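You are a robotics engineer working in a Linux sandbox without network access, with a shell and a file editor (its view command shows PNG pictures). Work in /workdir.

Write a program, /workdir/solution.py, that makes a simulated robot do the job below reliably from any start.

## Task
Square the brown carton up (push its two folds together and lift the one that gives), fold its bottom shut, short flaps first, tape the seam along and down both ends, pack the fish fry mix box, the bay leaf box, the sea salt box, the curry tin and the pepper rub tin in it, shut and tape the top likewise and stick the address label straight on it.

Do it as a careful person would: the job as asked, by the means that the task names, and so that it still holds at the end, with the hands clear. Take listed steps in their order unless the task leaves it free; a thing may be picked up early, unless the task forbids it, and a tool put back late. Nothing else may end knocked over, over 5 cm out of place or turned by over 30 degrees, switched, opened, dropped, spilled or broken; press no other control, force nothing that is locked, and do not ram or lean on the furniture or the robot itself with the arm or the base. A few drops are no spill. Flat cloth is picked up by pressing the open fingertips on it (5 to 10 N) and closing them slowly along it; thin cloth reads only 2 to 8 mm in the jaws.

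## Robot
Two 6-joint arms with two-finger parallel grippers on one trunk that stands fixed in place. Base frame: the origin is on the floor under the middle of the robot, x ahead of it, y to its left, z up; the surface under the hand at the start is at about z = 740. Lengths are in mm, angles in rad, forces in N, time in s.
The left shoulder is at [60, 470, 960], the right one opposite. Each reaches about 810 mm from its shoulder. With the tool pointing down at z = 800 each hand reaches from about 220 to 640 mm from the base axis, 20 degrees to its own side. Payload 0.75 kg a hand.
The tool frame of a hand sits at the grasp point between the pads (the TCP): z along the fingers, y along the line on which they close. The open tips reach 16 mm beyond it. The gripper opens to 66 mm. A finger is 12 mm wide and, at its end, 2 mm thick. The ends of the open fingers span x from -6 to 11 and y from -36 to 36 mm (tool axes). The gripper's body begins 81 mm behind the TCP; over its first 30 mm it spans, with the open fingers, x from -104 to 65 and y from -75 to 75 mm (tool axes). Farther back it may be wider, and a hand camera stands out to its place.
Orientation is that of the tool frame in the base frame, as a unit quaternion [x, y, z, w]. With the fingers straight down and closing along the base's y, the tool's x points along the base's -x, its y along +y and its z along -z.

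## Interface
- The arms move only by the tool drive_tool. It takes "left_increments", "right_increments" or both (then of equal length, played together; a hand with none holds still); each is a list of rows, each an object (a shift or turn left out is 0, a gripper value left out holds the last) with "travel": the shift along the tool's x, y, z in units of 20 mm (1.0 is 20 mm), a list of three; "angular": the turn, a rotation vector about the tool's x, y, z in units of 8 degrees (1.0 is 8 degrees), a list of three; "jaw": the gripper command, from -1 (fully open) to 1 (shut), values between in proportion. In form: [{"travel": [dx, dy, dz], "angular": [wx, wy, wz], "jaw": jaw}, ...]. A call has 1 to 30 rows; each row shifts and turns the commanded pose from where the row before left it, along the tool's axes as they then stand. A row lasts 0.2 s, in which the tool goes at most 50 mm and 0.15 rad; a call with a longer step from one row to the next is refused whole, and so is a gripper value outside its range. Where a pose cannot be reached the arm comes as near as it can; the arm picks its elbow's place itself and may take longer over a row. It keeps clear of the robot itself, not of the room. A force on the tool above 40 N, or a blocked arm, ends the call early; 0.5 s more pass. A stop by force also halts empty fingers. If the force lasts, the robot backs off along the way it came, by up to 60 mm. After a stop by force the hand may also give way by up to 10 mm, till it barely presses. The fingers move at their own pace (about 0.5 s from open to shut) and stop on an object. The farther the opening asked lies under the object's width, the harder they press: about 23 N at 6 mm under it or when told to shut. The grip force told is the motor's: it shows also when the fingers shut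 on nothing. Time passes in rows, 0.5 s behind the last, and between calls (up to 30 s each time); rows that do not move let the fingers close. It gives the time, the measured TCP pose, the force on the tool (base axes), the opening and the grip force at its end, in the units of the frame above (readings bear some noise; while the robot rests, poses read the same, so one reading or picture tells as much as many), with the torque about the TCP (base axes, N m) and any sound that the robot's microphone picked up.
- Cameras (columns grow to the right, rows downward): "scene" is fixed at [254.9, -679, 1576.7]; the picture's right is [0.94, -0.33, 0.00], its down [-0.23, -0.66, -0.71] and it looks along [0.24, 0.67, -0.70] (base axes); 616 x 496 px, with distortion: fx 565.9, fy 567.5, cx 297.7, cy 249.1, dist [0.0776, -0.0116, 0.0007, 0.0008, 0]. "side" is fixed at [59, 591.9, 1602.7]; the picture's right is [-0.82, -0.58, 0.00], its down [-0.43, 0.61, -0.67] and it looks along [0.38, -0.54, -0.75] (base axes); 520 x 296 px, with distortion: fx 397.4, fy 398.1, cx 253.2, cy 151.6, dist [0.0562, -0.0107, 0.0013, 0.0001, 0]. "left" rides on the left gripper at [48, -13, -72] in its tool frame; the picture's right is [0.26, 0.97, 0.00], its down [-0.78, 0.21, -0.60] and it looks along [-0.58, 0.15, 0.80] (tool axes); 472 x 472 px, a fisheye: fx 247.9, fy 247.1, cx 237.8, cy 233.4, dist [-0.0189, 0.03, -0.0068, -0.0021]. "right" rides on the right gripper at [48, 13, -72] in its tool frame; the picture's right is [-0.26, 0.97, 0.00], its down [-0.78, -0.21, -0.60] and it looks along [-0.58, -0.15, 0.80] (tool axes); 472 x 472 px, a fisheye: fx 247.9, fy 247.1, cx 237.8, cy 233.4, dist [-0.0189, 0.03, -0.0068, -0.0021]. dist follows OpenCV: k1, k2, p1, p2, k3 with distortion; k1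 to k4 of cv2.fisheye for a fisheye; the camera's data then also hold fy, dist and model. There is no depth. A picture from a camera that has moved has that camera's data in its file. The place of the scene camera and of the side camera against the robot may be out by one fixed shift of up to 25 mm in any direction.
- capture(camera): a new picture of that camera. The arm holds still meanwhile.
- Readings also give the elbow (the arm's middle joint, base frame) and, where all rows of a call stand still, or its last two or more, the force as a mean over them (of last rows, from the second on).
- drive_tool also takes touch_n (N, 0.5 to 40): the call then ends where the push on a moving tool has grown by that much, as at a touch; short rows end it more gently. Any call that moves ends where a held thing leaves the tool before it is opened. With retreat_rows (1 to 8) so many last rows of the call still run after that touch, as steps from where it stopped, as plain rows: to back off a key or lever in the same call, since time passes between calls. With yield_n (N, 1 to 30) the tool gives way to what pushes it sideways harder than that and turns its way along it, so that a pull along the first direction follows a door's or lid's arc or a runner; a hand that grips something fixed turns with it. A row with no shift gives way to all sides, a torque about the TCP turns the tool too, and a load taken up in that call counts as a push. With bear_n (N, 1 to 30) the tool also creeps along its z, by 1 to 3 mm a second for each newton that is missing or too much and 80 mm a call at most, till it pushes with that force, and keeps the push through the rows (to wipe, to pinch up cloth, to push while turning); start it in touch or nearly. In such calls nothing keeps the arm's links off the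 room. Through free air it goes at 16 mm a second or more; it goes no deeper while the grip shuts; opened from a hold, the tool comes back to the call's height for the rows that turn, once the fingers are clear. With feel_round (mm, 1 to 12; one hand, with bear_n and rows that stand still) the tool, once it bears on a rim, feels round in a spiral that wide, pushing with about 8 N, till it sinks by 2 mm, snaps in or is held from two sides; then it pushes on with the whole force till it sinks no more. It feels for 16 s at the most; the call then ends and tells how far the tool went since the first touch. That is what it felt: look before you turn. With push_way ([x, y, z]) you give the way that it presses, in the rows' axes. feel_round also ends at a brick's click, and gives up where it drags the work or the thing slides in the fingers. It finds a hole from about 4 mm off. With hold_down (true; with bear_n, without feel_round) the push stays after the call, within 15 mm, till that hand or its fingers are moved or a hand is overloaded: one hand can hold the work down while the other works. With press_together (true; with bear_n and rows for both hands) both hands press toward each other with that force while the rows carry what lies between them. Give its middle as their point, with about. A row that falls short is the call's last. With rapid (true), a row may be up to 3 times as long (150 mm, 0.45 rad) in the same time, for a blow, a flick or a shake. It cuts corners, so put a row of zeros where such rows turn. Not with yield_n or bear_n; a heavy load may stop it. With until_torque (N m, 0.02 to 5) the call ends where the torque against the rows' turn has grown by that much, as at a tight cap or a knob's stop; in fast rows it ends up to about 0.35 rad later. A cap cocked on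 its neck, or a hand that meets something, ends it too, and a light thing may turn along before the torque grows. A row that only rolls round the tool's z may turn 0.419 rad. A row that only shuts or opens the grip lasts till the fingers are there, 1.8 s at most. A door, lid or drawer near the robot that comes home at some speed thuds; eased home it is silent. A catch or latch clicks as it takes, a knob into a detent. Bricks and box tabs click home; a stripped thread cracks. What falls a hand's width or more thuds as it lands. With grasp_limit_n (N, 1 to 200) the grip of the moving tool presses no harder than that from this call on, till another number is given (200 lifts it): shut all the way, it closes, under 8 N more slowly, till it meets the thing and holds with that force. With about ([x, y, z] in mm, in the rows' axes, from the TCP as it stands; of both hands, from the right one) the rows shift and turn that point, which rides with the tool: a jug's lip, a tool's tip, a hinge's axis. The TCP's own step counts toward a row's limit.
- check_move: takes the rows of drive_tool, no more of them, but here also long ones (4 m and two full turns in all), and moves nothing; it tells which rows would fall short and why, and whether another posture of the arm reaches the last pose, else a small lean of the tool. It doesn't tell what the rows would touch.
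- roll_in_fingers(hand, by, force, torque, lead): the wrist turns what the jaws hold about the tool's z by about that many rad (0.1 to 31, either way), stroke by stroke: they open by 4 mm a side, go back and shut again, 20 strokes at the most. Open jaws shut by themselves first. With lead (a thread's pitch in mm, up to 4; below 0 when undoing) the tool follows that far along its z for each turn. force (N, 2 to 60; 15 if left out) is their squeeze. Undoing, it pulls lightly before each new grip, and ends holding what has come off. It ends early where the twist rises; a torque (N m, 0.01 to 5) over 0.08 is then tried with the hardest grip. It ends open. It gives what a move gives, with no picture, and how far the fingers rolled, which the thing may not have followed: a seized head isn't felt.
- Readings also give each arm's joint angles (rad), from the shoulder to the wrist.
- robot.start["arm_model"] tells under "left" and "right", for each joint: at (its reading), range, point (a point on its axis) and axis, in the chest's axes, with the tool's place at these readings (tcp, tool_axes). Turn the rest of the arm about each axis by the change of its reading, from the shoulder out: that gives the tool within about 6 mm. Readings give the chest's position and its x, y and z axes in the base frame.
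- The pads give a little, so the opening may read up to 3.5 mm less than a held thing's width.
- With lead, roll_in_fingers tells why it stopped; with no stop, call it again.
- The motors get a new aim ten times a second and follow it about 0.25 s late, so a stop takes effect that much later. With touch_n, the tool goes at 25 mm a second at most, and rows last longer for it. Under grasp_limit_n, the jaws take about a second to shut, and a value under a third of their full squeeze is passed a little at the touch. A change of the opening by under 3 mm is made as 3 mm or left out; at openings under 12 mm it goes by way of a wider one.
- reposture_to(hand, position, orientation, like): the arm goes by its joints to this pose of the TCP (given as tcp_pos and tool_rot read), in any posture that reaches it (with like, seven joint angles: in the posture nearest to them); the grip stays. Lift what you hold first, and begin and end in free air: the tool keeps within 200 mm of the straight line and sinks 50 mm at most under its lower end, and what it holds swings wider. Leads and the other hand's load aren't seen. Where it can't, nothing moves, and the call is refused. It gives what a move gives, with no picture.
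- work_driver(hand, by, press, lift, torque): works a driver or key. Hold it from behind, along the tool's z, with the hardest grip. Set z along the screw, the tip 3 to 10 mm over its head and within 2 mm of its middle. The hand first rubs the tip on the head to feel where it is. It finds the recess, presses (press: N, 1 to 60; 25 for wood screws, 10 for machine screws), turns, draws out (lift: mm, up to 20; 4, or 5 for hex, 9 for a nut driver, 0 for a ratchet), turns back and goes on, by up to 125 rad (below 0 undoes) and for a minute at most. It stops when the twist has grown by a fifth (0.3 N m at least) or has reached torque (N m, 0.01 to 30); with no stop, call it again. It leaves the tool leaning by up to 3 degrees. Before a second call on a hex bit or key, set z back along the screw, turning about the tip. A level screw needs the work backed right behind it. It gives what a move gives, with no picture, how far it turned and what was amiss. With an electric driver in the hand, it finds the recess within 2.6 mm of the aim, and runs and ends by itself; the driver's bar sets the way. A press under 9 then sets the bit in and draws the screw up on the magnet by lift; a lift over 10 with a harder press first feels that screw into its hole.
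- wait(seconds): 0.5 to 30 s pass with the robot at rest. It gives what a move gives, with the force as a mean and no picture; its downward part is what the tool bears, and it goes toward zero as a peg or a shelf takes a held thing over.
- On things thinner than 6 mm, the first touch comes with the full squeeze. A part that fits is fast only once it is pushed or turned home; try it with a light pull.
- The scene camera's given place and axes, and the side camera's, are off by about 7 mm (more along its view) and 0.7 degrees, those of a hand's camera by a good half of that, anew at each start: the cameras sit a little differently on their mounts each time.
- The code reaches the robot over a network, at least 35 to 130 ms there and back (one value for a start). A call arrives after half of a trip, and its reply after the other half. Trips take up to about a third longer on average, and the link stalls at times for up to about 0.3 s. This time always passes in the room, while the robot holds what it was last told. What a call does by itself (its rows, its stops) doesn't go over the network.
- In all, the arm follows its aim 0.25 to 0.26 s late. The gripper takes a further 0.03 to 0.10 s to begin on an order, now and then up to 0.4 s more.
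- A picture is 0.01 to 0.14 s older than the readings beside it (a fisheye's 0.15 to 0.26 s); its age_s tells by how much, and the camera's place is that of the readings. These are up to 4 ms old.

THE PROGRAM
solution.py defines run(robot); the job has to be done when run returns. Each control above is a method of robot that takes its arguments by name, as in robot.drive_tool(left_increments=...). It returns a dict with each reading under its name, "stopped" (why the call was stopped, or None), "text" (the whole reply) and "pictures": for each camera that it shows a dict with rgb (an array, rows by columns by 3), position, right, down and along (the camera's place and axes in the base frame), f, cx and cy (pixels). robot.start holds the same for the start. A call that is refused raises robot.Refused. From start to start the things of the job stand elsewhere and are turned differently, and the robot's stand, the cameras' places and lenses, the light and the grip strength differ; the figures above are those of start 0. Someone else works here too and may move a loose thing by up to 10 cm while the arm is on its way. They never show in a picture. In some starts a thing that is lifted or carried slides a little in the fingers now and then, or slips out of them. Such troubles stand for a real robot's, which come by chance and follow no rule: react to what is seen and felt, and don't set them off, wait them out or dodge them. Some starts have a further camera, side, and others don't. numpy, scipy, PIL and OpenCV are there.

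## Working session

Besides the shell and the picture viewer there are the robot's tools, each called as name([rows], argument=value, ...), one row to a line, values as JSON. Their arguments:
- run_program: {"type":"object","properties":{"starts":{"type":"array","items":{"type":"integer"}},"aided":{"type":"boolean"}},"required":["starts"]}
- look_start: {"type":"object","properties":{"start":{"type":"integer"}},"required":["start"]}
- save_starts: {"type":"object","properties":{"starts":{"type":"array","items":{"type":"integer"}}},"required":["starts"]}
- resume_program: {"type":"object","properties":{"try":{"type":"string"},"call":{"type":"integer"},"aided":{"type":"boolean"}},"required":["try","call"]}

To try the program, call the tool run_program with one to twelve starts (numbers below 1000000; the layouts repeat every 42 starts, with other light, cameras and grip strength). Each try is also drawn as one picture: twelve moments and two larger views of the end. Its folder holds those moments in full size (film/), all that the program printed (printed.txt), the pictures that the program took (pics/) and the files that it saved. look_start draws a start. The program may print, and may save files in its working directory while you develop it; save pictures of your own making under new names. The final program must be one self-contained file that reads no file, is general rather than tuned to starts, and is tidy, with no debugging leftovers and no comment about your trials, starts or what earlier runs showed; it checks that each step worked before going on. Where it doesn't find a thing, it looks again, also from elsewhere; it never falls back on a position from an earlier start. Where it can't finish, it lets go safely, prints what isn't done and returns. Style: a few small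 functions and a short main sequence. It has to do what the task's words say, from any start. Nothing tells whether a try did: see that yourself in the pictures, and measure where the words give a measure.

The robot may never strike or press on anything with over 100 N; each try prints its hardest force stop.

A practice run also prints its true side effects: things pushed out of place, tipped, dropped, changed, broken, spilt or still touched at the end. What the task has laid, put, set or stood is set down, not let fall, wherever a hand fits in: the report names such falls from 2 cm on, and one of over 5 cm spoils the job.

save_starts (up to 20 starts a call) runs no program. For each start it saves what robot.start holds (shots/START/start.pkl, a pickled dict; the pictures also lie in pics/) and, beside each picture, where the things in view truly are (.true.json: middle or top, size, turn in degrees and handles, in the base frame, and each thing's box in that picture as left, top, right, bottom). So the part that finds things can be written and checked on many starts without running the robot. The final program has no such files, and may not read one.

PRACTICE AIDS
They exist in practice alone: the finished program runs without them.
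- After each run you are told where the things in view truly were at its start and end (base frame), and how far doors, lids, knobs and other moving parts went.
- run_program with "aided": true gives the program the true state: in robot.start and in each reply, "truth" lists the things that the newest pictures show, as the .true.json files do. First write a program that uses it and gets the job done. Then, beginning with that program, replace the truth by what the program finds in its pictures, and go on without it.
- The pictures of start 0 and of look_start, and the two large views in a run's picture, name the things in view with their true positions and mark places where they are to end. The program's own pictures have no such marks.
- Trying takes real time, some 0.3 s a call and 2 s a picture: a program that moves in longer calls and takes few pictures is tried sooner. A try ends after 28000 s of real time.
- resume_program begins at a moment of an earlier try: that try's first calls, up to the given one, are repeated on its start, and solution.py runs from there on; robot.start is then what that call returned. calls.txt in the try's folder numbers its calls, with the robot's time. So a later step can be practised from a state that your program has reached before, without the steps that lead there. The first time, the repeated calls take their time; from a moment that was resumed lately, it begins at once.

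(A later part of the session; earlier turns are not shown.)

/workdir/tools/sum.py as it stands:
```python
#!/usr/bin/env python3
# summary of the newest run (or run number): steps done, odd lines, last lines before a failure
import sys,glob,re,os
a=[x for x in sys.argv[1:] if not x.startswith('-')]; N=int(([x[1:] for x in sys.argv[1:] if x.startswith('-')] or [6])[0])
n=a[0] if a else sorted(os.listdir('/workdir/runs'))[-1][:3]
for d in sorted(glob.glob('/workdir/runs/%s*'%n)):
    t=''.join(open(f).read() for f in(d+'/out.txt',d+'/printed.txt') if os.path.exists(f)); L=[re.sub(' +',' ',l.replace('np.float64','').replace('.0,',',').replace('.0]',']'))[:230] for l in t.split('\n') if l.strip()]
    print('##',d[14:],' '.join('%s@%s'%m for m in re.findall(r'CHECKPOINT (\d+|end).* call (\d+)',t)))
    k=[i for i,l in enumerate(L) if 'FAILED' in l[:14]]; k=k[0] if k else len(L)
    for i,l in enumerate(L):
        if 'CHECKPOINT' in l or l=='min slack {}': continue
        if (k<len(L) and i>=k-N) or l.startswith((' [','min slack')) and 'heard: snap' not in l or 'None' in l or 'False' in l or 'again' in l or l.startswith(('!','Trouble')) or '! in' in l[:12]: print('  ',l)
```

run_program(starts=[112,47,49,77,50,105,66,60], aided=true)

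```text
start 112: the program ran to its end; ended at 1254 s after 837 calls; force stops 0; side effects: none; picture: runs/102_start112/film.png
truly, at the start (base frame, mm): fish fry mix box middle [527.0, 393.0, 772.0], turned 79.0 degrees; brown carton inside top [436.0, 45.0, 828.0], turned -98.0 degrees; bay leaf box middle [612.0, 320.0, 767.0], turned 79.0 degrees; sea salt box middle [729.0, 397.0, 769.0], turned 79.0 degrees; curry tin middle [637.0, 422.0, 772.0], turned 76.0 degrees; pepper rub tin middle [704.0, 295.0, 772.0], turned 76.0 degrees; address label middle [697.0, -360.0, 815.0], turned -81.0 degrees; brown carton back bottom flap middle [362.0, -116.0, 752.0], turned to 0.0 degrees (shut 90.0, open 0.0); brown carton right bottom flap middle [361.0, -151.0, 745.0], turned to -0.0 degrees (shut 90.0, open 0.0); brown carton front bottom flap middle [387.0, 52.0, 742.0], turned to 0.0 degrees (shut 90.0, open 0.0); brown carton back wall middle [455.0, -129.0, 752.0], turned to 178.0 degrees (shut 90.0, open 0.0); brown carton left bottom flap middle [396.0, 87.0, 749.0], turned to 0.0 degrees (shut 90.0, open 0.0); brown carton right wall middle [450.0, -164.0, 745.0], turned to 2.0 degrees (shut 90.0, open 0.0); brown carton left wall middle [485.0, 73.0, 749.0], turned to 2.0 degrees (shut 90.0, open 0.0); brown carton back top flap middle [548.0, -143.0, 752.0], turned to 0.0 degrees (shut 90.0, open 0.0); brown carton right top flap middle [539.0, -177.0, 745.0], turned to -0.0 degrees (shut 90.0, open 0.0)
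truly, at the end (base frame, mm): brown carton middle [446.0, -10.0, 792.0], turned -36.0 degrees; fish fry mix box middle [411.0, -130.0, 767.0], turned -38.0 degrees; brown carton inside top [395.0, -80.0, 748.0], turned -36.0 degrees; bay leaf box middle [369.0, -6.0, 762.0], turned -38.0 degrees; sea salt box middle [323.0, -62.0, 765.0], turned 143.0 degrees; curry tin middle [438.0, -47.0, 765.0], turned 38.0 degrees; pepper rub tin middle [482.0, -91.0, 767.0], turned 56.0 degrees; address label middle [367.0, -111.0, 845.0], turned 56.0 degrees; brown carton left top flap middle [332.0, -34.0, 839.0], turned to 89.8 degrees (shut 90.0, open 0.0); brown carton front top flap middle [420.0, -45.0, 843.0], turned to 90.1 degrees (shut 90.0, open 0.0); brown carton left wall middle [297.0, -9.0, 792.0], turned to 89.3 degrees (shut 90.0, open 0.0); brown carton back top flap middle [370.0, -117.0, 843.0], turned to 89.9 degrees (shut 90.0, open 0.0); brown carton back wall middle [345.0, -151.0, 792.0], turned to 90.7 degrees (shut 90.0, open 0.0); brown carton right top flap middle [459.0, -128.0, 839.0], turned to 89.8 degrees (shut 90.0, open 0.0); brown carton left bottom flap middle [332.0, -34.0, 745.0], turned to 89.7 degrees (shut 90.0, open 0.0); red tape gun middle [463.0, -328.0, 769.0], turned -6.0 degrees
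truly, parts that move: brown carton back bottom flap turns from 90 (shut) to 0 (open) degrees: 0 at the start, 0 to 90.3 on the way, 90 at the end; brown carton right bottom flap turns from 90 (shut) to 0 (open) degrees: -0 at the start, -0 to 90 on the way, 89.7 at the end; brown carton front bottom flap turns from 90 (shut) to 0 (open) degrees: 0 at the start, 0 to 90.3 on the way, 90 at the end; brown carton back wall turns from 90 (shut) to 0 (open) degrees: 178 at the start, 45 to 178 on the way, 90.7 at the end; brown carton left bottom flap turns from 90 (shut) to 0 (open) degrees: 0 at the start, -3.4 to 90 on the way, 89.7 at the end; brown carton right wall turns from 90 (shut) to 0 (open) degrees: 2 at the start, 2 to 135 on the way, 89.3 at the end; brown carton left wall turns from 90 (shut) to 0 (open) degrees: 2 at the start, 2 to 135 on the way, 89.3 at the end; brown carton back top flap turns from 90 (shut) to 0 (open) degrees: 0 at the start, -0.9 to 90.3 on the way, 89.9 at the end

start 47: the program ran to its end; ended at 1313 s after 861 calls; force stops 1, the hardest at 40 N; side effects: none; picture: runs/102_start47/film.png
truly, at the start (base frame, mm): brown carton middle [484.0, -39.0, 742.0], turned -86.0 degrees; fish fry mix box middle [521.0, 288.0, 772.0], turned 99.0 degrees; brown carton inside top [440.0, -42.0, 828.0], turned -86.0 degrees; bay leaf box middle [625.0, 249.0, 767.0], turned 99.0 degrees; sea salt box middle [709.0, 361.0, 769.0], turned 99.0 degrees; curry tin middle [614.0, 353.0, 772.0], turned 96.0 degrees; pepper rub tin middle [720.0, 257.0, 772.0], turned 96.0 degrees; address label middle [728.0, -403.0, 815.0], turned -65.0 degrees; brown carton front bottom flap middle [391.0, -45.0, 742.0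], turned to 0.0 degrees (shut 90.0, open 0.0); brown carton left bottom flap middle [392.0, -10.0, 749.0], turned to 0.0 degrees (shut 90.0, open 0.0); brown carton back bottom flap middle [402.0, -215.0, 752.0], turned to 0.0 degrees (shut 90.0, open 0.0); brown carton left wall middle [482.0, -4.0, 749.0], turned to 2.0 degrees (shut 90.0, open 0.0); brown carton back wall middle [496.0, -209.0, 752.0], turned to 178.0 degrees (shut 90.0, open 0.0); brown carton left top flap middle [572.0, 2.0, 749.0], turned to 0.0 degrees (shut 90.0, open 0.0); brown carton front top flap middle [578.0, -33.0, 742.0], turned to 0.0 degrees (shut 90.0, open 0.0); brown carton back top flap middle [589.0, -203.0, 752.0], turned to 0.0 degrees (shut 90.0, open 0.0)
truly, at the end (base frame, mm): brown carton middle [440.0, -35.0, 792.0], turned -34.0 degrees; fish fry mix box middle [408.0, -158.0, 767.0], turned 145.0 degrees; brown carton inside top [392.0, -107.0, 748.0], turned -34.0 degrees; bay leaf box middle [362.0, -27.0, 762.0], turned -38.0 degrees; sea salt box middle [318.0, -95.0, 765.0], turned -37.0 degrees; curry tin middle [422.0, -73.0, 763.0], turned 82.0 degrees; pepper rub tin middle [478.0, -109.0, 767.0], turned 43.0 degrees; address label middle [360.0, -135.0, 845.0], turned 57.0 degrees; brown carton left top flap middle [327.0, -63.0, 839.0], turned to 89.9 degrees (shut 90.0, open 0.0); brown carton left wall middle [291.0, -39.0, 792.0], turned to 89.6 degrees (shut 90.0, open 0.0); brown carton back top flap middle [368.0, -143.0, 843.0], turned to 89.9 degrees (shut 90.0, open 0.0); brown carton front top flap middle [416.0, -71.0, 843.0], turned to 90.1 degrees (shut 90.0, open 0.0); brown carton back wall middle [344.0, -179.0, 792.0], turned to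 90.4 degrees (shut 90.0, open 0.0); brown carton left bottom flap middle [327.0, -63.0, 745.0], turned to 89.7 degrees (shut 90.0, open 0.0); brown carton right top flap middle [457.0, -151.0, 839.0], turned to 89.9 degrees (shut 90.0, open 0.0); brown carton back bottom flap middle [368.0, -143.0, 742.0], turned to 90.0 degrees (shut 90.0, open 0.0)
truly, parts that move: brown carton front bottom flap turns from 90 (shut) to 0 (open) degrees: 0 at the start, -1.4 to 90.3 on the way, 90 at the end; brown carton left bottom flap turns from 90 (shut) to 0 (open) degrees: 0 at the start, -0.1 to 90 on the way, 89.7 at the end; brown carton back bottom flap turns from 90 (shut) to 0 (open) degrees: 0 at the start, 0 to 90.3 on the way, 90 at the end; brown carton left wall turns from 90 (shut) to 0 (open) degrees: 2 at the start, 2 to 134.3 on the way, 89.6 at the end; brown carton back wall turns from 90 (shut) to 0 (open) degrees: 178 at the start, 45.7 to 178 on the way, 90.4 at the end; brown carton left top flap turns from 90 (shut) to 0 (open) degrees: 0 at the start, 0 to 90.1 on the way, 89.9 at the end; brown carton front top flap turns from 90 (shut) to 0 (open) degrees: 0 at the start, -5.5 to 90.3 on the way, 90.1 at the end; brown carton back top flap turns from 90 (shut) to 0 (open) degrees: 0 at the start, 0 to 90.3 on the way, 89.9 at the end

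start 49: the program ran to its end; ended at 1401 s after 901 calls; force stops 0; side effects: none; picture: runs/102_start49/film.png
truly, at the start (base frame, mm): brown carton middle [432.0, 47.0, 742.0], turned -105.0 degrees; fish fry mix box middle [500.0, 342.0, 772.0], turned 103.0 degrees; brown carton inside top [389.0, 58.0, 828.0], turned -105.0 degrees; bay leaf box middle [607.0, 311.0, 767.0], turned 103.0 degrees; sea salt box middle [682.0, 429.0, 769.0], turned 103.0 degrees; curry tin middle [588.0, 414.0, 772.0], turned 100.0 degrees; pepper rub tin middle [701.0, 326.0, 772.0], turned 100.0 degrees; address label middle [753.0, -396.0, 815.0], turned -80.0 degrees; brown carton back bottom flap middle [299.0, -94.0, 752.0], turned to 0.0 degrees (shut 90.0, open 0.0); brown carton back wall middle [389.0, -117.0, 752.0], turned to 178.0 degrees (shut 90.0, open 0.0); brown carton right bottom flap middle [294.0, -129.0, 745.0], turned to -0.0 degrees (shut 90.0, open 0.0); brown carton front bottom flap middle [342.0, 71.0, 742.0], turned to 0.0 degrees (shut 90.0, open 0.0); brown carton right wall middle [381.0, -152.0, 745.0], turned to 2.0 degrees (shut 90.0, open 0.0); brown carton left bottom flap middle [354.0, 104.0, 749.0], turned to 0.0 degrees (shut 90.0, open 0.0); brown carton left wall middle [441.0, 81.0, 749.0], turned to 2.0 degrees (shut 90.0, open 0.0); brown carton back top flap middle [480.0, -141.0, 752.0], turned to 0.0 degrees (shut 90.0, open 0.0)
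truly, at the end (base frame, mm): brown carton middle [446.0, -30.0, 792.0], turned -36.0 degrees; fish fry mix box middle [419.0, -156.0, 767.0], turned 143.0 degrees; brown carton inside top [396.0, -100.0, 748.0], turned -36.0 degrees; bay leaf box middle [370.0, -25.0, 762.0], turned -37.0 degrees; sea salt box middle [327.0, -93.0, 765.0], turned -36.0 degrees; curry tin middle [429.0, -69.0, 763.0], turned 16.0 degrees; pepper rub tin middle [481.0, -107.0, 767.0], turned 84.0 degrees; address label middle [369.0, -139.0, 845.0], turned 56.0 degrees; brown carton left top flap middle [332.0, -55.0, 839.0], turned to 89.9 degrees (shut 90.0, open 0.0); brown carton left wall middle [297.0, -30.0, 792.0], turned to 89.9 degrees (shut 90.0, open 0.0); brown carton back top flap middle [371.0, -136.0, 843.0], turned to 90.1 degrees (shut 90.0, open 0.0); brown carton front top flap middle [421.0, -65.0, 843.0], turned to 90.2 degrees (shut 90.0, open 0.0); brown carton back wall middle [345.0, -171.0, 792.0], turned to 90.1 degrees (shut 90.0, open 0.0); brown carton right top flap middle [460.0, -146.0, 839.0], turned to 89.9 degrees (shut 90.0, open 0.0); brown carton left bottom flap middle [332.0, -55.0, 745.0], turned to 89.7 degrees (shut 90.0, open 0.0); red tape gun middle [437.0, -394.0, 769.0], turned 5.0 degrees
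truly, parts that move: brown carton back bottom flap turns from 90 (shut) to 0 (open) degrees: 0 at the start, 0 to 90.3 on the way, 90 at the end; brown carton back wall turns from 90 (shut) to 0 (open) degrees: 178 at the start, 45.5 to 178 on the way, 90.1 at the end; brown carton right bottom flap turns from 90 (shut) to 0 (open) degrees: -0 at the start, -0 to 90 on the way, 89.7 at the end; brown carton front bottom flap turns from 90 (shut) to 0 (open) degrees: 0 at the start, 0 to 90.3 on the way, 90 at the end; brown carton right wall turns from 90 (shut) to 0 (open) degrees: 2 at the start, 2 to 134.5 on the way, 89.9 at the end; brown carton left bottom flap turns from 90 (shut) to 0 (open) degrees: 0 at the start, -3.2 to 90 on the way, 89.7 at the end; brown carton left wall turns from 90 (shut) to 0 (open) degrees: 2 at the start, 2 to 134.5 on the way, 89.9 at the end; brown carton back top flap turns from 90 (shut) to 0 (open) degrees: 0 at the start, -0.1 to 90.3 on the way, 90.1 at the end

start 77: the program ran to its end; ended at 1104 s after 713 calls; force stops 1, the hardest at 40 N; side effects: parcel gun on the floor; picture: runs/102_start77/film.png
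truly, at the start (base frame, mm): brown carton middle [462.0, -91.0, 742.0], turned -98.0 degrees; fish fry mix box middle [448.0, 285.0, 772.0], turned 79.0 degrees; brown carton inside top [418.0, -85.0, 828.0], turned -98.0 degrees; bay leaf box middle [533.0, 212.0, 767.0], turned 79.0 degrees; sea salt box middle [650.0, 290.0, 769.0], turned 79.0 degrees; curry tin middle [558.0, 314.0, 772.0], turned 76.0 degrees; pepper rub tin middle [625.0, 188.0, 772.0], turned 76.0 degrees; address label middle [756.0, -441.0, 815.0], turned -92.0 degrees; brown carton front bottom flap middle [369.0, -78.0, 742.0], turned to 0.0 degrees (shut 90.0, open 0.0); brown carton left bottom flap middle [377.0, -44.0, 749.0], turned to 0.0 degrees (shut 90.0, open 0.0); brown carton back bottom flap middle [345.0, -246.0, 752.0], turned to 0.0 degrees (shut 90.0, open 0.0); brown carton right bottom flap middle [344.0, -282.0, 745.0], turned to -0.0 degrees (shut 90.0, open 0.0); brown carton left wall middle [467.0, -56.0, 749.0], turned to 2.0 degrees (shut 90.0, open 0.0); brown carton back wall middle [438.0, -259.0, 752.0], turned to 178.0 degrees (shut 90.0, open 0.0); brown carton right wall middle [433.0, -294.0, 745.0], turned to 2.0 degrees (shut 90.0, open 0.0); brown carton left top flap middle [556.0, -69.0, 749.0], turned to 0.0 degrees (shut 90.0, open 0.0)
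truly, at the end (base frame, mm): brown carton middle [455.0, -27.0, 792.0], turned -41.0 degrees; fish fry mix box middle [412.0, -147.0, 767.0], turned 139.0 degrees; brown carton inside top [399.0, -93.0, 748.0], turned -41.0 degrees; bay leaf box middle [378.0, -16.0, 762.0], turned -44.0 degrees; sea salt box middle [331.0, -77.0, 765.0], turned -41.0 degrees; curry tin middle [440.0, -64.0, 765.0], turned 48.0 degrees; pepper rub tin middle [484.0, -107.0, 767.0], turned 70.0 degrees; address label middle [756.0, -441.0, 815.0], turned -92.0 degrees; brown carton front top flap middle [427.0, -60.0, 843.0], turned to 90.2 degrees (shut 90.0, open 0.0); brown carton left top flap middle [339.0, -42.0, 839.0], turned to 90.0 degrees (shut 90.0, open 0.0); brown carton back top flap middle [371.0, -126.0, 843.0], turned to 90.1 degrees (shut 90.0, open 0.0); brown carton left wall middle [306.0, -14.0, 792.0], turned to 89.8 degrees (shut 90.0, open 0.0); brown carton right top flap middle [459.0, -144.0, 839.0], turned to 90.0 degrees (shut 90.0, open 0.0)
truly, parts that move: brown carton front bottom flap turns from 90 (shut) to 0 (open) degrees: 0 at the start, -1.5 to 90.3 on the way, 90 at the end; brown carton left bottom flap turns from 90 (shut) to 0 (open) degrees: 0 at the start, 0 to 90 on the way, 89.7 at the end; brown carton back bottom flap turns from 90 (shut) to 0 (open) degrees: 0 at the start, -1.4 to 90.3 on the way, 90 at the end; brown carton right bottom flap turns from 90 (shut) to 0 (open) degrees: -0 at the start, -0 to 90.6 on the way, 89.7 at the end; brown carton left wall turns from 90 (shut) to 0 (open) degrees: 2 at the start, 2 to 132.9 on the way, 89.8 at the end; brown carton back wall turns from 90 (shut) to 0 (open) degrees: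 178 at the start, 47.1 to 178 on the way, 90.2 at the end; brown carton right wall turns from 90 (shut) to 0 (open) degrees: 2 at the start, 2 to 89.9 on the way, 89.8 at the end; brown carton left top flap turns from 90 (shut) to 0 (open) degrees: 0 at the start, 0 to 90 on the way, 90 at the end

start 50: the program ran to its end; ended at 1183 s after 763 calls; force stops 1, the hardest at 40 N; side effects: none; picture: runs/102_start50/film.png
truly, at the start (base frame, mm): brown carton middle [474.0, -59.0, 742.0], turned -99.0 degrees; fish fry mix box middle [380.0, 268.0, 772.0], turned 127.0 degrees; brown carton inside top [430.0, -52.0, 828.0], turned -99.0 degrees; bay leaf box middle [491.0, 282.0, 767.0], turned 127.0 degrees; sea salt box middle [512.0, 421.0, 769.0], turned 127.0 degrees; curry tin middle [432.0, 369.0, 772.0], turned 124.0 degrees; pepper rub tin middle [571.0, 334.0, 772.0], turned 124.0 degrees; address label middle [736.0, -445.0, 815.0], turned -82.0 degrees; seasoning board middle [459.0, 321.0, 746.0], turned 124.0 degrees; brown carton left bottom flap middle [391.0, -10.0, 749.0], turned to 0.0 degrees (shut 90.0, open 0.0); brown carton front bottom flap middle [381.0, -44.0, 742.0], turned to 0.0 degrees (shut 90.0, open 0.0); brown carton back bottom flap middle [355.0, -212.0, 752.0], turned to 0.0 degrees (shut 90.0, open 0.0); brown carton left wall middle [479.0, -24.0, 749.0], turned to 2.0 degrees (shut 90.0, open 0.0); brown carton back wall middle [448.0, -227.0, 752.0], turned to 178.0 degrees (shut 90.0, open 0.0); brown carton left top flap middle [568.0, -38.0, 749.0], turned to 0.0 degrees (shut 90.0, open 0.0); brown carton front top flap middle [567.0, -73.0, 742.0], turned to 0.0 degrees (shut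 90.0, open 0.0)
truly, at the end (base frame, mm): brown carton middle [452.0, -31.0, 792.0], turned -41.0 degrees; fish fry mix box middle [409.0, -155.0, 767.0], turned 136.0 degrees; brown carton inside top [395.0, -97.0, 748.0], turned -41.0 degrees; bay leaf box middle [374.0, -20.0, 762.0], turned -40.0 degrees; sea salt box middle [327.0, -81.0, 765.0], turned -39.0 degrees; curry tin middle [431.0, -69.0, 763.0], turned -140.0 degrees; pepper rub tin middle [481.0, -112.0, 767.0], turned 39.0 degrees; address label middle [363.0, -125.0, 845.0], turned 50.0 degrees; brown carton left top flap middle [336.0, -46.0, 839.0], turned to 89.9 degrees (shut 90.0, open 0.0); brown carton left wall middle [303.0, -18.0, 792.0], turned to 89.4 degrees (shut 90.0, open 0.0); brown carton back top flap middle [367.0, -131.0, 843.0], turned to 90.1 degrees (shut 90.0, open 0.0); brown carton front top flap middle [423.0, -64.0, 843.0], turned to 90.2 degrees (shut 90.0, open 0.0); brown carton back wall middle [339.0, -164.0, 792.0], turned to 90.6 degrees (shut 90.0, open 0.0); brown carton right top flap middle [455.0, -149.0, 839.0], turned to 89.9 degrees (shut 90.0, open 0.0); brown carton left bottom flap middle [336.0, -46.0, 745.0], turned to 89.7 degrees (shut 90.0, open 0.0); brown carton back bottom flap middle [367.0, -131.0, 742.0], turned to 90.0 degrees (shut 90.0, open 0.0)
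truly, parts that move: brown carton left bottom flap turns from 90 (shut) to 0 (open) degrees: 0 at the start, -0.8 to 90 on the way, 89.7 at the end; brown carton front bottom flap turns from 90 (shut) to 0 (open) degrees: 0 at the start, -1.5 to 90.3 on the way, 90 at the end; brown carton back bottom flap turns from 90 (shut) to 0 (open) degrees: 0 at the start, -1.5 to 90.3 on the way, 90 at the end; brown carton left wall turns from 90 (shut) to 0 (open) degrees: 2 at the start, 2 to 133.2 on the way, 89.4 at the end; brown carton back wall turns from 90 (shut) to 0 (open) degrees: 178 at the start, 46.8 to 178 on the way, 90.6 at the end; brown carton left top flap turns from 90 (shut) to 0 (open) degrees: 0 at the start, 0 to 90 on the way, 89.9 at the end; brown carton front top flap turns from 90 (shut) to 0 (open) degrees: 0 at the start, -7.1 to 90.3 on the way, 90.2 at the end; brown carton back top flap turns from 90 (shut) to 0 (open) degrees: 0 at the start, -1 to 90.3 on the way, 90.1 at the end

start 105: the program ran to its end; ended at 303 s after 208 calls; force stops 1, the hardest at 40 N; side effects: parcel gun was pushed out of place; picture: runs/102_start105/film.png
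truly, at the start (base frame, mm): brown carton middle [371.0, -119.0, 742.0], turned -105.0 degrees; fish fry mix box middle [335.0, 260.0, 772.0], turned 79.0 degrees; brown carton inside top [328.0, -108.0, 828.0], turned -105.0 degrees; bay leaf box middle [420.0, 187.0, 767.0], turned 79.0 degrees; sea salt box middle [537.0, 264.0, 769.0], turned 79.0 degrees; curry tin middle [445.0, 289.0, 772.0], turned 76.0 degrees; pepper rub tin middle [511.0, 162.0, 772.0], turned 76.0 degrees; address label middle [575.0, -504.0, 815.0], turned -94.0 degrees; seasoning board middle [427.0, 237.0, 746.0], turned 76.0 degrees; brown carton back wall middle [327.0, -283.0, 752.0], turned to 178.0 degrees (shut 90.0, open 0.0); brown carton left wall middle [380.0, -85.0, 749.0], turned to 2.0 degrees (shut 90.0, open 0.0); brown carton back top flap middle [418.0, -308.0, 752.0], turned to 0.0 degrees (shut 90.0, open 0.0); brown carton front top flap middle [462.0, -143.0, 742.0], turned to 0.0 degrees (shut 90.0, open 0.0); brown carton left top flap middle [467.0, -108.0, 749.0], turned to 0.0 degrees (shut 90.0, open 0.0); brown carton right wall middle [318.0, -317.0, 745.0], turned to 2.0 degrees (shut 90.0, open 0.0); brown carton back bottom flap middle [237.0, -259.0, 752.0], turned to 0.0 degrees (shut 90.0, open 0.0)
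truly, at the end (base frame, mm): brown carton middle [372.0, -119.0, 742.0], turned -105.0 degrees; fish fry mix box middle [335.0, 260.0, 772.0], turned 79.0 degrees; brown carton inside top [329.0, -107.0, 829.0], turned -105.0 degrees; bay leaf box middle [420.0, 187.0, 767.0], turned 79.0 degrees; sea salt box middle [537.0, 264.0, 769.0], turned 79.0 degrees; curry tin middle [445.0, 289.0, 772.0], turned 76.0 degrees; pepper rub tin middle [511.0, 162.0, 772.0], turned 76.0 degrees; address label middle [575.0, -504.0, 815.0], turned -94.0 degrees; brown carton left wall middle [381.0, -85.0, 749.0], turned to 2.0 degrees (shut 90.0, open 0.0); brown carton left bottom flap middle [294.0, -61.0, 750.0], turned to -0.9 degrees (shut 90.0, open 0.0); brown carton left top flap middle [468.0, -109.0, 749.0], turned to -0.0 degrees (shut 90.0, open 0.0); brown carton front bottom flap middle [281.0, -94.0, 743.0], turned to 0.9 degrees (shut 90.0, open 0.0); brown carton front top flap middle [462.0, -144.0, 742.0], turned to 0.4 degrees (shut 90.0, open 0.0); seasoning board middle [427.0, 237.0, 746.0], turned 76.0 degrees; brown carton back wall middle [327.0, -283.0, 752.0], turned to 178.0 degrees (shut 90.0, open 0.0); brown carton back bottom flap middle [236.0, -258.0, 751.0], turned to 0.7 degrees (shut 90.0, open 0.0)
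truly, parts that move: brown carton back wall turns from 90 (shut) to 0 (open) degrees: 178 at the start, 171.2 to 178 on the way, 178 at the end; brown carton left wall turns from 90 (shut) to 0 (open) degrees: 2 at the start, 2 to 8.8 on the way, 2 at the end; brown carton back top flap turns from 90 (shut) to 0 (open) degrees: 0 at the start, 0 to 0.1 on the way, 0.1 at the end; brown carton front top flap turns from 90 (shut) to 0 (open) degrees: 0 at the start, 0 to 0.4 on the way, 0.4 at the end; brown carton left top flap turns from 90 (shut) to 0 (open) degrees: 0 at the start, 0 to 0.1 on the way, -0 at the end; brown carton right wall turns from 90 (shut) to 0 (open) degrees: 2 at the start, 2 to 8.8 on the way, 2 at the end; brown carton back bottom flap turns from 90 (shut) to 0 (open) degrees: 0 at the start, 0 to 5.7 on the way, 0.7 at the end; brown carton right bottom flap turns from 90 (shut) to 0 (open) degrees: -0 at the start, -4.9 to 0.1 on the way, -0.3 at the end

start 66: the program ran to its end; ended at 1270 s after 818 calls; force stops 1, the hardest at 42 N; side effects: none; picture: runs/102_start66/film.png
truly, at the start (base frame, mm): brown carton middle [445.0, -95.0, 742.0], turned -90.0 degrees; fish fry mix box middle [604.0, 224.0, 772.0], turned -96.0 degrees; brown carton inside top [400.0, -95.0, 828.0], turned -90.0 degrees; bay leaf box middle [513.0, 289.0, 767.0], turned -96.0 degrees; sea salt box middle [403.0, 203.0, 769.0], turned -96.0 degrees; curry tin middle [496.0, 186.0, 772.0], turned -99.0 degrees; pepper rub tin middle [420.0, 306.0, 772.0], turned -99.0 degrees; address label middle [689.0, -480.0, 815.0], turned -90.0 degrees; brown carton left bottom flap middle [355.0, -60.0, 749.0], turned to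 0.0 degrees (shut 90.0, open 0.0); brown carton front bottom flap middle [351.0, -95.0, 742.0], turned to 0.0 degrees (shut 90.0, open 0.0); brown carton back bottom flap middle [351.0, -265.0, 752.0], turned to 0.0 degrees (shut 90.0, open 0.0); brown carton left wall middle [445.0, -60.0, 749.0], turned to 2.0 degrees (shut 90.0, open 0.0); seasoning board middle [510.0, 239.0, 746.0], turned -99.0 degrees; brown carton right bottom flap middle [355.0, -300.0, 745.0], turned to -0.0 degrees (shut 90.0, open 0.0); brown carton back wall middle [445.0, -265.0, 752.0], turned to 178.0 degrees (shut 90.0, open 0.0); brown carton right wall middle [445.0, -300.0, 745.0], turned to 2.0 degrees (shut 90.0, open 0.0)
truly, at the end (base frame, mm): brown carton middle [448.0, -41.0, 792.0], turned -38.0 degrees; fish fry mix box middle [409.0, -159.0, 767.0], turned -39.0 degrees; brown carton inside top [395.0, -110.0, 748.0], turned -38.0 degrees; bay leaf box middle [369.0, -32.0, 762.0], turned 140.0 degrees; sea salt box middle [325.0, -95.0, 765.0], turned 144.0 degrees; curry tin middle [477.0, -123.0, 767.0], turned -47.0 degrees; pepper rub tin middle [432.0, -75.0, 763.0], turned -4.0 degrees; address label middle [366.0, -145.0, 845.0], turned 54.0 degrees; brown carton left top flap middle [333.0, -62.0, 839.0], turned to 89.8 degrees (shut 90.0, open 0.0); brown carton left wall middle [299.0, -36.0, 792.0], turned to 89.6 degrees (shut 90.0, open 0.0); brown carton front top flap middle [421.0, -76.0, 843.0], turned to 90.1 degrees (shut 90.0, open 0.0); brown carton back top flap middle [369.0, -145.0, 843.0], turned to 90.0 degrees (shut 90.0, open 0.0); brown carton back wall middle [342.0, -179.0, 792.0], turned to 90.4 degrees (shut 90.0, open 0.0); brown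 carton right top flap middle [457.0, -159.0, 839.0], turned to 89.8 degrees (shut 90.0, open 0.0); brown carton left bottom flap middle [333.0, -62.0, 745.0], turned to 89.7 degrees (shut 90.0, open 0.0); brown carton right wall middle [491.0, -185.0, 792.0], turned to 89.6 degrees (shut 90.0, open 0.0)
truly, parts that move: brown carton left bottom flap turns from 90 (shut) to 0 (open) degrees: 0 at the start, -2 to 90 on the way, 89.7 at the end; brown carton front bottom flap turns from 90 (shut) to 0 (open) degrees: 0 at the start, -1.3 to 90.3 on the way, 90 at the end; brown carton back bottom flap turns from 90 (shut) to 0 (open) degrees: 0 at the start, -2.5 to 90.3 on the way, 90 at the end; brown carton left wall turns from 90 (shut) to 0 (open) degrees: 2 at the start, 2 to 134.6 on the way, 89.6 at the end; brown carton right bottom flap turns from 90 (shut) to 0 (open) degrees: -0 at the start, -0 to 90 on the way, 89.7 at the end; brown carton back wall turns from 90 (shut) to 0 (open) degrees: 178 at the start, 45.4 to 178 on the way, 90.4 at the end; brown carton right wall turns from 90 (shut) to 0 (open) degrees: 2 at the start, 2 to 134.6 on the way, 89.6 at the end; brown carton back top flap turns from 90 (shut) to 0 (open) degrees: 0 at the start, -1.1 to 90.3 on the way, 90 at the end

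start 60: the program ran to its end; ended at 1076 s after 706 calls; force stops 0; side effects: none; picture: runs/102_start60/film.png
truly, at the start (base frame, mm): brown carton middle [445.0, -45.0, 742.0], turned -90.0 degrees; fish fry mix box middle [419.0, 379.0, 772.0], turned 3.0 degrees; brown carton inside top [400.0, -45.0, 828.0], turned -90.0 degrees; bay leaf box middle [369.0, 279.0, 767.0], turned 3.0 degrees; sea salt box middle [472.0, 184.0, 769.0], turned 3.0 degrees; curry tin middle [474.0, 279.0, 772.0], turned 0.0 degrees; pepper rub tin middle [367.0, 184.0, 772.0], turned 0.0 degrees; address label middle [689.0, -430.0, 815.0], turned -90.0 degrees; brown carton front bottom flap middle [351.0, -45.0, 742.0], turned to 0.0 degrees (shut 90.0, open 0.0); brown carton left bottom flap middle [355.0, -10.0, 749.0], turned to 0.0 degrees (shut 90.0, open 0.0); brown carton back bottom flap middle [351.0, -215.0, 752.0], turned to 0.0 degrees (shut 90.0, open 0.0); brown carton left wall middle [445.0, -10.0, 749.0], turned to 2.0 degrees (shut 90.0, open 0.0); seasoning board middle [419.0, 284.0, 746.0], turned 0.0 degrees; brown carton back wall middle [445.0, -215.0, 752.0], turned to 178.0 degrees (shut 90.0, open 0.0); brown carton right bottom flap middle [355.0, -250.0, 745.0], turned to -0.0 degrees (shut 90.0, open 0.0); brown carton right wall middle [445.0, -250.0, 745.0], turned to 2.0 degrees (shut 90.0, open 0.0)
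truly, at the end (base frame, mm): brown carton middle [449.0, -31.0, 792.0], turned -41.0 degrees; fish fry mix box middle [407.0, -152.0, 767.0], turned 138.0 degrees; brown carton inside top [393.0, -96.0, 748.0], turned -41.0 degrees; bay leaf box middle [374.0, -23.0, 762.0], turned -41.0 degrees; sea salt box middle [327.0, -84.0, 765.0], turned -40.0 degrees; curry tin middle [476.0, -113.0, 767.0], turned -85.0 degrees; pepper rub tin middle [433.0, -66.0, 765.0], turned -16.0 degrees; address label middle [360.0, -127.0, 845.0], turned 51.0 degrees; brown carton left top flap middle [334.0, -46.0, 839.0], turned to 89.7 degrees (shut 90.0, open 0.0); brown carton left wall middle [301.0, -18.0, 792.0], turned to 89.5 degrees (shut 90.0, open 0.0); brown carton front top flap middle [421.0, -63.0, 843.0], turned to 89.8 degrees (shut 90.0, open 0.0); brown carton back top flap middle [365.0, -131.0, 843.0], turned to 89.9 degrees (shut 90.0, open 0.0); brown carton back wall middle [337.0, -163.0, 792.0], turned to 90.5 degrees (shut 90.0, open 0.0); brown carton right top flap middle [453.0, -148.0, 839.0], turned to 89.7 degrees (shut 90.0, open 0.0); brown carton left bottom flap middle [334.0, -46.0, 745.0], turned to 89.7 degrees (shut 90.0, open 0.0); brown carton right wall middle [486.0, -176.0, 792.0], turned to 89.5 degrees (shut 90.0, open 0.0)
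truly, parts that move: brown carton front bottom flap turns from 90 (shut) to 0 (open) degrees: 0 at the start, 0 to 90.3 on the way, 90 at the end; brown carton left bottom flap turns from 90 (shut) to 0 (open) degrees: 0 at the start, -2.4 to 90 on the way, 89.7 at the end; brown carton back bottom flap turns from 90 (shut) to 0 (open) degrees: 0 at the start, 0 to 90.3 on the way, 90 at the end; brown carton left wall turns from 90 (shut) to 0 (open) degrees: 2 at the start, 2 to 135 on the way, 89.5 at the end; brown carton back wall turns from 90 (shut) to 0 (open) degrees: 178 at the start, 45 to 178 on the way, 90.5 at the end; brown carton right bottom flap turns from 90 (shut) to 0 (open) degrees: -0 at the start, -0 to 90 on the way, 89.7 at the end; brown carton right wall turns from 90 (shut) to 0 (open) degrees: 2 at the start, 2 to 135 on the way, 89.5 at the end; brown carton back top flap turns from 90 (shut) to 0 (open) degrees: 0 at the start, -0.9 to 90.3 on the way, 89.9 at the end
```

```bash
cd /workdir && python3 tools/sum.py 102 -2 | cut -c1-190 | grep -v "held thing left the tool; the comm\|line 1"
```

```text
## 102_start105 0@47 end@208
   Trouble in squaring the carton up: the carton has not opened
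   92 ! in square_up>crack_open C [373.4, -120.5, 742] -105.0 0 LW=2
    [113] STOPPED stopped in row 14 (left hand): the force on the tool passed its limit at 40
   Trouble in squaring the carton up: stopped in row 14 (left hand): the force on the tool passed its limit at 40 N (the readings are from after the stop); the commanded pose is now the meas
   113 ! in square_up>crack_open>feel_table C [373.4, -120.5, 742] -105.0 0 LW=2
   Trouble in squaring the carton up: the carton has not opened
   144 ! in square_up>crack_open C [373.4, -120.5, 742] -105.0 0 LW=2
   Trouble in squaring the carton up: the carton has not opened
   174 ! in square_up>crack_open C [371.4, -121.5, 742] -105.0 0 LW=2
   Trouble in squaring the carton up: the carton has not opened
   204 ! in square_up>crack_open C [371.4, -121.5, 742] -105.0 0 LW=2
   208 FAILED C [371.4, -121.5, 742] -105.0 0 LW=2
   <run_path>.Failed: squaring the carton up
    rss 193 cpu 35
## 102_start112 0@49 1@105 2@115 3@136 4@253 5@289 6@344 7@373 8@402 9@430 10@462 11@472 12@496 13@738 14@780 15@829 16@837 end@837
   Trouble in turning the carton over: the box has been moved
   261 ! in turn_over>place_box>carry_box>reach_box>check_still>check_still C [339.8, -180.8, 876] -40.0 90 BBF=90 FBF=90 LBF=90 LW=90 RBF=90
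   Trouble in taping the top: the tape does not stick
   619 ! in tape>tape_seam>along_wall>stick C [456.8, -26.8, 792] -37.0 90 BTF=90 FBF=90 FTF=90 LBF=90 LTF=90 LW=89 RTF=90
   min slack {'views_fromL': (0.07, 12), 'views_fromR': (0.07, 40), 'stand_upL': (0.06, 100), 'reach_boxL': (0.12, 467), 'prefoldL': (0.1, 470), 'fold_flapsL': (0.07, 486), 'fold_flapsR': (0
## 102_start47 0@46 1@164 2@174 3@199 4@309 5@332 6@386 7@414 8@445 9@476 10@507 11@517 12@537 13@776 14@824 15@849 16@861 end@861
    [88] STOPPED stopped in row 2 (left hand): the force on the tool passed its limit at 40 
   Trouble in squaring the carton up: stopped in row 2 (left hand): the force on the tool passed its limit at 40 N (the readings are from after the stop); the commanded pose is now the measu
   88 ! in square_up>crack_open C [486.4, -36.4, 742] -86.0 0 LW=2
   Trouble in squaring the carton up: the carton has not opened
   119 ! in square_up>crack_open C [480.4, 10.6, 742] -88.0 0 LW=2
   Trouble in taping the top: the tape does not stick
   654 ! in tape>tape_seam>along_wall>stick C [459.4, -25.4, 792] -34.0 90 BTF=90 FBF=90 FTF=90 LBF=90 LTF=90 LW=90 RTF=90
   min slack {'fold_flapsR': (0.08, 189)}
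## 102_start49 0@48 1@104 2@114 3@135 4@243 5@255 6@308 7@361 8@394 9@424 10@453 11@463 12@483 13@819 14@867 15@889 16@901 end@901
   Trouble in packing item 2: the curry tin is not where it was seen
   318 ! in pack_next>pick>close_in>seen_near C [454.2, -9.8, 792] -74.0 90 RBF=90
   Trouble in taping the top: the tape is not stuck all along the seam
   590 ! in tape>tape_seam C [457.2, -33.8, 792] -43.0 90 BTF=90 FBF=90 FTF=90 LBF=90 LTF=90 LW=90 RTF=90
   Trouble in taping the top: the tape does not stick
   696 ! in tape>tape_seam>along_wall>stick C [462.2, -21.8, 792] -40.0 90 BTF=90 FBF=90 FTF=90 LBF=90 LTF=90 LW=90 RTF=90
## 102_start50 0@95 1@210 2@220 3@241 4@345 5@368 6@422 7@450 8@478 9@506 10@544 11@554 12@578 13@684 14@727 15@751 16@763 end@763
   Trouble in looking round: the views of the flat carton do not agree
   43 ! in look_round>calibrate>calibrate C None None None LW=2
    [135] STOPPED stopped in row 13 (left hand): the force on the tool passed its limit at 40
   Trouble in squaring the carton up: stopped in row 13 (left hand): the force on the tool passed its limit at 40 N (the readings are from after the stop); the commanded pose is now the meas
   135 ! in square_up>crack_open>feel_table C [473.8, -62.2, 742] -99.0 0 LW=2
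   Trouble in squaring the carton up: the carton has not opened
   166 ! in square_up>crack_open C [475.8, -37.2, 742] -100.0 0 LW=2
   min slack {'views_fromL': (-0.08, 8), 'back_offL': (0.12, 168), 'pressR': (0.14, 653)}
## 102_start60 0@95 1@146 2@156 3@177 4@282 5@305 6@359 7@387 8@414 9@463 10@491 11@501 12@521 13@628 14@671 15@698 16@706 end@706
   Trouble in looking round: the views of the flat carton do not agree
   42 ! in look_round>calibrate>calibrate C [445, -45, 742] -90.0 0 
   Trouble in packing item 4: the fish fry mix box is not where it was seen
   424 ! in pack_next>pick>close_in>seen_near C [448.9, -8.9, 792] -73.0 90 LW=89
   min slack {'fold_flapsR': (0.08, 167), 'pressR': (0.12, 595)}
## 102_start66 0@47 1@105 2@115 3@140 4@245 5@257 6@313 7@341 8@369 9@453 10@481 11@491 12@511 13@717 14@786 15@810 16@818 end@818
   ! sight 286 fish fry mix box False [603.1, 220.5, 772] [0.34, 0.39, 0.28, 0.44, 0.36, 0.28, 0.33, 0.32]
   Trouble in packing item 4: the fish fry mix box is not where it was seen
   382 ! in pack_next>pick>close_in>seen_near C [449.1, -9.5, 792] -73.0 90 LW=90
   ! sight 397 fish fry mix box False [603.1, 220.5, 772] [0.34, 0.4, 0.41, 0.45]
    [414] STOPPED stopped in row 1 (left hand): the force on the tool passed its limit at 42 
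   Trouble in packing item 4: stopped in row 1 (left hand): the force on the tool passed its limit at 42 N (the readings are from after the stop); the commanded pose is now the measured one
   414 ! in pack_next>pick>settle C [449.1, -9.5, 792] -73.0 90 LW=90
   Trouble in taping the top: the tape is not stuck all along the seam
   621 ! in tape>tape_seam C [455.1, -34.5, 792] -42.0 90 BTF=90 FBF=90 FTF=90 LBF=90 LTF=90 LW=90 RTF=90
   Trouble in sticking the label on: the box has been moved
   725 ! in stick_label>place_box>carry_box>reach_box>check_still>check_still C [457.1, -25.5, 792] -42.0 90 BTF=90 FTF=90 LBF=90 LTF=90 LW=90 RBF=90 RTF=90
   min slack {'views_fromL': (0.07, 16), 'stand_upL': (0.13, 96), 'reach_boxL': (0.14, 486), 'prefoldL': (0.13, 489), 'fold_flapsL': (0.14, 505), 'fold_flapsR': (0.08, 130), 'back_offL': (-0
## 102_start77 0@91 1@172 2@182 3@203 4@323 5@350 6@404 7@435 8@466 9@494 10@522 11@532 12@552 end@713
   Trouble in looking round: the views of the flat carton do not agree
   40 ! in look_round>calibrate>calibrate C None None None 
    [132] STOPPED stopped in row 22 (left hand): the force on the tool passed its limit at 40
   Trouble in squaring the carton up: stopped in row 22 (left hand): the force on the tool passed its limit at 40 N (the readings are from after the stop); the commanded pose is now the meas
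   132 ! in square_up>crack_open>feel_table C [458.1, -98.3, 742] -98.0 0 LW=2
    [650] heard: thud
    [652] heard: thud
   652 ! in tape>lay_gun C [451.1, -34.3, 792] -41.0 90 BTF=90 FBF=90 FTF=90 LBF=90 LTF=90 LW=90 RTF=90
   660 tape gun (474 -537 -44)->False q[0.07, 0.07, 0.31]
   663 tape gun (474 -537 -44)->False q[0.07, 0.08, 0.34]
   666 tape gun (474 -537 -44)->False q[0.08, 0.1, 0.33]
   Trouble in taping the top: the tape gun is not found
   666 ! in tape>place_gun>find C [451.1, -34.3, 792] -41.0 90 BTF=90 FBF=90 FTF=90 LBF=90 LTF=90 LW=90 RTF=90
   674 tape gun (474 -537 -44)->False q[0.07, 0.07, 0.23]
   677 tape gun (474 -537 -44)->False q[0.07, 0.07, 0.35]
   680 tape gun (474 -537 -44)->False q[0.06, 0.09, 0.26]
   Trouble in taping the top: the tape gun is not found
   680 ! in tape>place_gun>find C [451.1, -34.3, 792] -41.0 90 BTF=90 FBF=90 FTF=90 LBF=90 LTF=90 LW=90 RTF=90
   688 tape gun (474 -537 -44)->False q[0.07, 0.07, 0.28]
   691 tape gun (474 -537 -44)->False q[0.07, 0.08, 0.32]
   694 tape gun (474 -537 -44)->False q[0.07, 0.1, 0.34]
   Trouble in taping the top: the tape gun is not found
   694 ! in tape>place_gun>find C [451.1, -34.3, 792] -41.0 90 BTF=90 FBF=90 FTF=90 LBF=90 LTF=90 LW=90 RTF=90
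   702 tape gun (474 -537 -44)->False q[0.07, 0.07, 0.34]
   705 tape gun (474 -537 -44)->False q[0.07, 0.07, 0.35]
   708 tape gun (474 -537 -44)->False q[0.07, 0.09, 0.32]
   Trouble in taping the top: the tape gun is not found
   708 ! in tape>place_gun>find C [451.1, -34.3, 792] -41.0 90 BTF=90 FBF=90 FTF=90 LBF=90 LTF=90 LW=90 RTF=90
   713 FAILED C [451.1, -34.3, 792] -41.0 90 BTF=90 FTF=90 LTF=90 LW=90 RTF=90
   <run_path>.Failed: taping the top
    rss 207 cpu 136
   min slack {'views_fromL': (0.13, 36), 'back_offL': (0.13, 41), 'feel_tableL': (0.12, 131), 'crack_openL': (0.13, 154), 'stand_upL': (0.14, 167), 'fold_flapsR': (0.12, 193), 'pressR': (0.1
```

```bash
cd /workdir && cat tools/tape.py; for s in 77 112 47 49 66 50 60; do echo "## $s"; grep "held tape\|silent\|Trouble in tap\|CHECKPOINT [34] \|CHECKPOINT 1[23]\|thud" runs/102_start$s/out.txt | cut -c1-90; done
```

```text
# tape.py run a b : true roller in true box frame per call
import sys
exec(open('/workdir/tools/lib.py').read())
d='/workdir/runs/'+sys.argv[1]; a,b=int(sys.argv[2]),int(sys.argv[3])
st=pickle.load(open(max(glob.glob(d+'/state_*.pkl'),key=lambda f:int(f.split('_')[-1][:-4])),'rb')); off=st['offset']
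arm=object.__new__(Arm); arm.__dict__.update(st['arms']['right']); S=pickle.load(open(d+'/shots.pkl','rb'))
dev=open('/workdir/src/dev.py').read(); exec(dev[dev.index('def true_box'):dev.index('SHOTS=')])
class B: pass
rig=B(); rig.robot=B(); rig.right=arm; rips=0
for n,name,r in pickle.load(open(d+'/log.pkl','rb')):
    if a<=n<=b and name=='drive_tool':
        rig.robot.now={t['name']:{k:(np.add(v,off) if k in('centre','pivot','handles','top') and len(v) else v) for k,v in t.items()} for t in r.get('truth',[])}
        arm.update(r); H=[s['found'] for s in S if s['tag']=='held tape gun' and s['n']<=n]; box=[s['found'] for s in S if s['tag']=='box' and s['n']<=n and s['found'] is not None][-1]
        if not H: continue
        H=H[-1]; Ht=true_hold(rig,H); Bt=true_box(rig,box); G=inv(Bt)@arm.pose@inv(Ht); rips+=str(r.get('heard')).count('rip')
        print(n,'bel',apply(inv(box)@arm.pose@inv(H),ROLLER).round().astype(int),'true',apply(G,ROLLER).round().astype(int),'pitch %.0f'%(np.arctan2(-G[2,0],-G[0,0])/DEG),'roll %.0f yaw %.0f'%(G[2,2]/DEG,G[0,2]/DEG),'F',(box[:3,:3].T@arm.force).round().astype(int),'sl %.2f'%arm.slack(arm.read),r.get('heard') or '')
## 77
== CHECKPOINT 3 folding the long bottom flaps call 203 t 334.0
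246 held tape gun moved [1 3 9] [ 0 -5 -1] [0.57]
287 held tape gun moved [ -6 -22   2] [ 1 -1 -7] [0.62]
291 held tape gun moved [-1 -7  1] [ 4 -1 -2] [0.6]
   silent 0
315 held tape gun moved [  1  19 -18] [-3  4  5] [0.38]
== CHECKPOINT 4 taping the bottom call 323 t 513.8
== CHECKPOINT 12 folding the long top flaps call 552 t 869.9
603 held tape gun moved [-1  0 17] [ 0 -6 -1] [0.61]
   silent 2
  [650] heard: thud
  [652] heard: thud
Trouble in taping the top: stopped in row 1 (right hand): the held thing left the tool; th
Trouble in taping the top: the tape gun is not found
Trouble in taping the top: the tape gun is not found
Trouble in taping the top: the tape gun is not found
Trouble in taping the top: the tape gun is not found
## 112
== CHECKPOINT 3 folding the long bottom flaps call 136 t 224.8
184 held tape gun moved [0 2 7] [ 0 -5 -1] [0.43]
187 held tape gun moved [0 0 7] [ 0 -2  0] [0.44]
192 held tape gun moved [ 4  6 -5] [-1  2  2] [0.47]
197 held tape gun moved [ 0 -2 -9] [1 3 0] [0.49]
   silent 0
== CHECKPOINT 4 taping the bottom call 253 t 396.4
== CHECKPOINT 12 folding the long top flaps call 496 t 764.0
560 held tape gun moved [ 3 -2 -7] [-1  3 -1] [0.51]
599 held tape gun moved [ -6 -30   3] [ 3 -1 -8] [0.4]
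615 held tape gun moved [  3  22 -22] [-1  8  6] [0.44]
Trouble in taping the top: the tape does not stick
709 held tape gun moved [ 7 -4 -1] [-2 -1 -1] [0.4]
716 held tape gun moved [ -6 -24   5] [ 1 -2 -8] [0.47]
720 held tape gun moved [ -3 -13   9] [ 2 -2 -3] [0.52]
   silent 0
730 held tape gun moved [ -3  16 -10] [2 3 4] [0.35]
== CHECKPOINT 13 taping the top call 738 t 1113.2
## 47
== CHECKPOINT 3 folding the long bottom flaps call 199 t 317.8
290 held tape gun moved [ -4 -21   7] [ 0 -2 -7] [0.61]
   silent 2
301 held tape gun moved [ 4 18 -3] [-3  1  6] [0.45]
== CHECKPOINT 4 taping the bottom call 309 t 486.3
== CHECKPOINT 12 folding the long top flaps call 537 t 837.5
586 held tape gun moved [ 1 -1 12] [-1 -5 -1] [0.44]
627 held tape gun moved [ 3 -5 -7] [ 0  2 -2] [0.42]
634 held tape gun moved [ -7 -23  -1] [ 2  0 -7] [0.5]
641 held tape gun moved [ 7 -9 -1] [ 2 -1 -2] [0.48]
650 held tape gun moved [ -3  25 -12] [-3  5  6] [0.44]
Trouble in taping the top: the tape does not stick
711 held tape gun moved [ 2  0 13] [-1 -5 -1] [0.5]
714 held tape gun moved [  5  -1 -12] [0 3 0] [0.53]
751 held tape gun moved [ 1 -5 -8] [-1  3 -2] [0.4]
758 held tape gun moved [ -6 -15   9] [ 0 -3 -5] [0.37]
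   silent 1
768 held tape gun moved [ 0 14  2] [0 0 4] [0.44]
== CHECKPOINT 13 taping the top call 776 t 1188.3
## 49
== CHECKPOINT 3 folding the long bottom flaps call 135 t 229.6
180 held tape gun moved [ 0  2 11] [ 0 -4 -1] [0.44]
225 held tape gun moved [-2 -6  3] [ 1 -1 -2] [0.55]
   silent 0
235 held tape gun moved [  1  -1 -10] [-2  3  0] [0.56]
== CHECKPOINT 4 taping the bottom call 243 t 397.8
== CHECKPOINT 12 folding the long top flaps call 483 t 771.6
534 held tape gun moved [0 2 8] [ 0 -3 -1] [0.52]
575 held tape gun moved [ 0 -7  9] [-2 -3 -2] [0.52]
579 held tape gun moved [-3 -8  0] [ 2  0 -2] [0.64]
   silent 4
Trouble in taping the top: the tape is not stuck all along the seam
631 held tape gun moved [0 0 8] [ 0 -3 -1] [0.52]
669 held tape gun moved [ -2 -10  -2] [ 1  0 -3] [0.59]
676 held tape gun moved [ -3 -25   2] [ 7 -2 -7] [0.48]
692 held tape gun moved [  5  15 -13] [-6  5  4] [0.51]
Trouble in taping the top: the tape does not stick
768 held tape gun moved [ 3 -1 -6] [-2  3  0] [0.62]
801 held tape gun moved [ -3 -10   2] [ 1 -1 -3] [0.57]
   silent 0
811 held tape gun moved [  1   0 -10] [-2  3  0] [0.56]
== CHECKPOINT 13 taping the top call 819 t 1278.2
## 66
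== CHECKPOINT 3 folding the long bottom flaps call 140 t 232.8
188 held tape gun moved [ 0  3 16] [ 0 -6 -1] [0.54]
227 held tape gun moved [-1 -7  1] [ 2  0 -2] [0.59]
   silent 0
237 held tape gun moved [ 2  0 -8] [-3  2  0] [0.49]
== CHECKPOINT 4 taping the bottom call 245 t 391.8
== CHECKPOINT 12 folding the long top flaps call 511 t 807.5
557 held tape gun moved [ 1  1 15] [ 0 -5 -1] [0.57]
560 held tape gun moved [-1  3 -8] [3 2 0] [0.58]
599 held tape gun moved [-2 -7  4] [-2 -1 -2] [0.56]
603 held tape gun moved [-2 -9  5] [ 2 -1 -3] [0.67]
   silent 5
617 held tape gun moved [  2   6 -18] [-2  5  2] [0.52]
Trouble in taping the top: the tape is not stuck all along the seam
663 held tape gun moved [-1  1 13] [ 1 -6 -1] [0.56]
700 held tape gun moved [-2 -7  5] [ 1 -1 -2] [0.6]
   silent 0
709 held tape gun moved [ 1  0 -8] [-1  2  0] [0.52]
== CHECKPOINT 13 taping the top call 717 t 1117.8
## 50
== CHECKPOINT 3 folding the long bottom flaps call 241 t 389.0
327 held tape gun moved [-2 -7  0] [ 1  0 -2] [0.69]
   silent 0
== CHECKPOINT 4 taping the bottom call 345 t 546.8
== CHECKPOINT 12 folding the long top flaps call 578 t 905.4
628 held tape gun moved [-1  1 11] [ 1 -5  0] [0.77]
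666 held tape gun moved [-1 -6  2] [ 0  0 -2] [0.63]
   silent 0
== CHECKPOINT 13 taping the top call 684 t 1064.7
## 60
== CHECKPOINT 3 folding the long bottom flaps call 177 t 281.9
226 held tape gun moved [-2  1 20] [ 1 -8  0] [0.45]
264 held tape gun moved [-2 -7 -1] [ 2 -1 -2] [0.65]
   silent 0
== CHECKPOINT 4 taping the bottom call 282 t 440.3
== CHECKPOINT 12 folding the long top flaps call 521 t 802.1
571 held tape gun moved [ 0  1 14] [-1 -5 -1] [0.63]
   silent 1
620 held tape gun moved [ 6  2 -8] [-1  3  1] [0.51]
== CHECKPOINT 13 taping the top call 628 t 960.2
```

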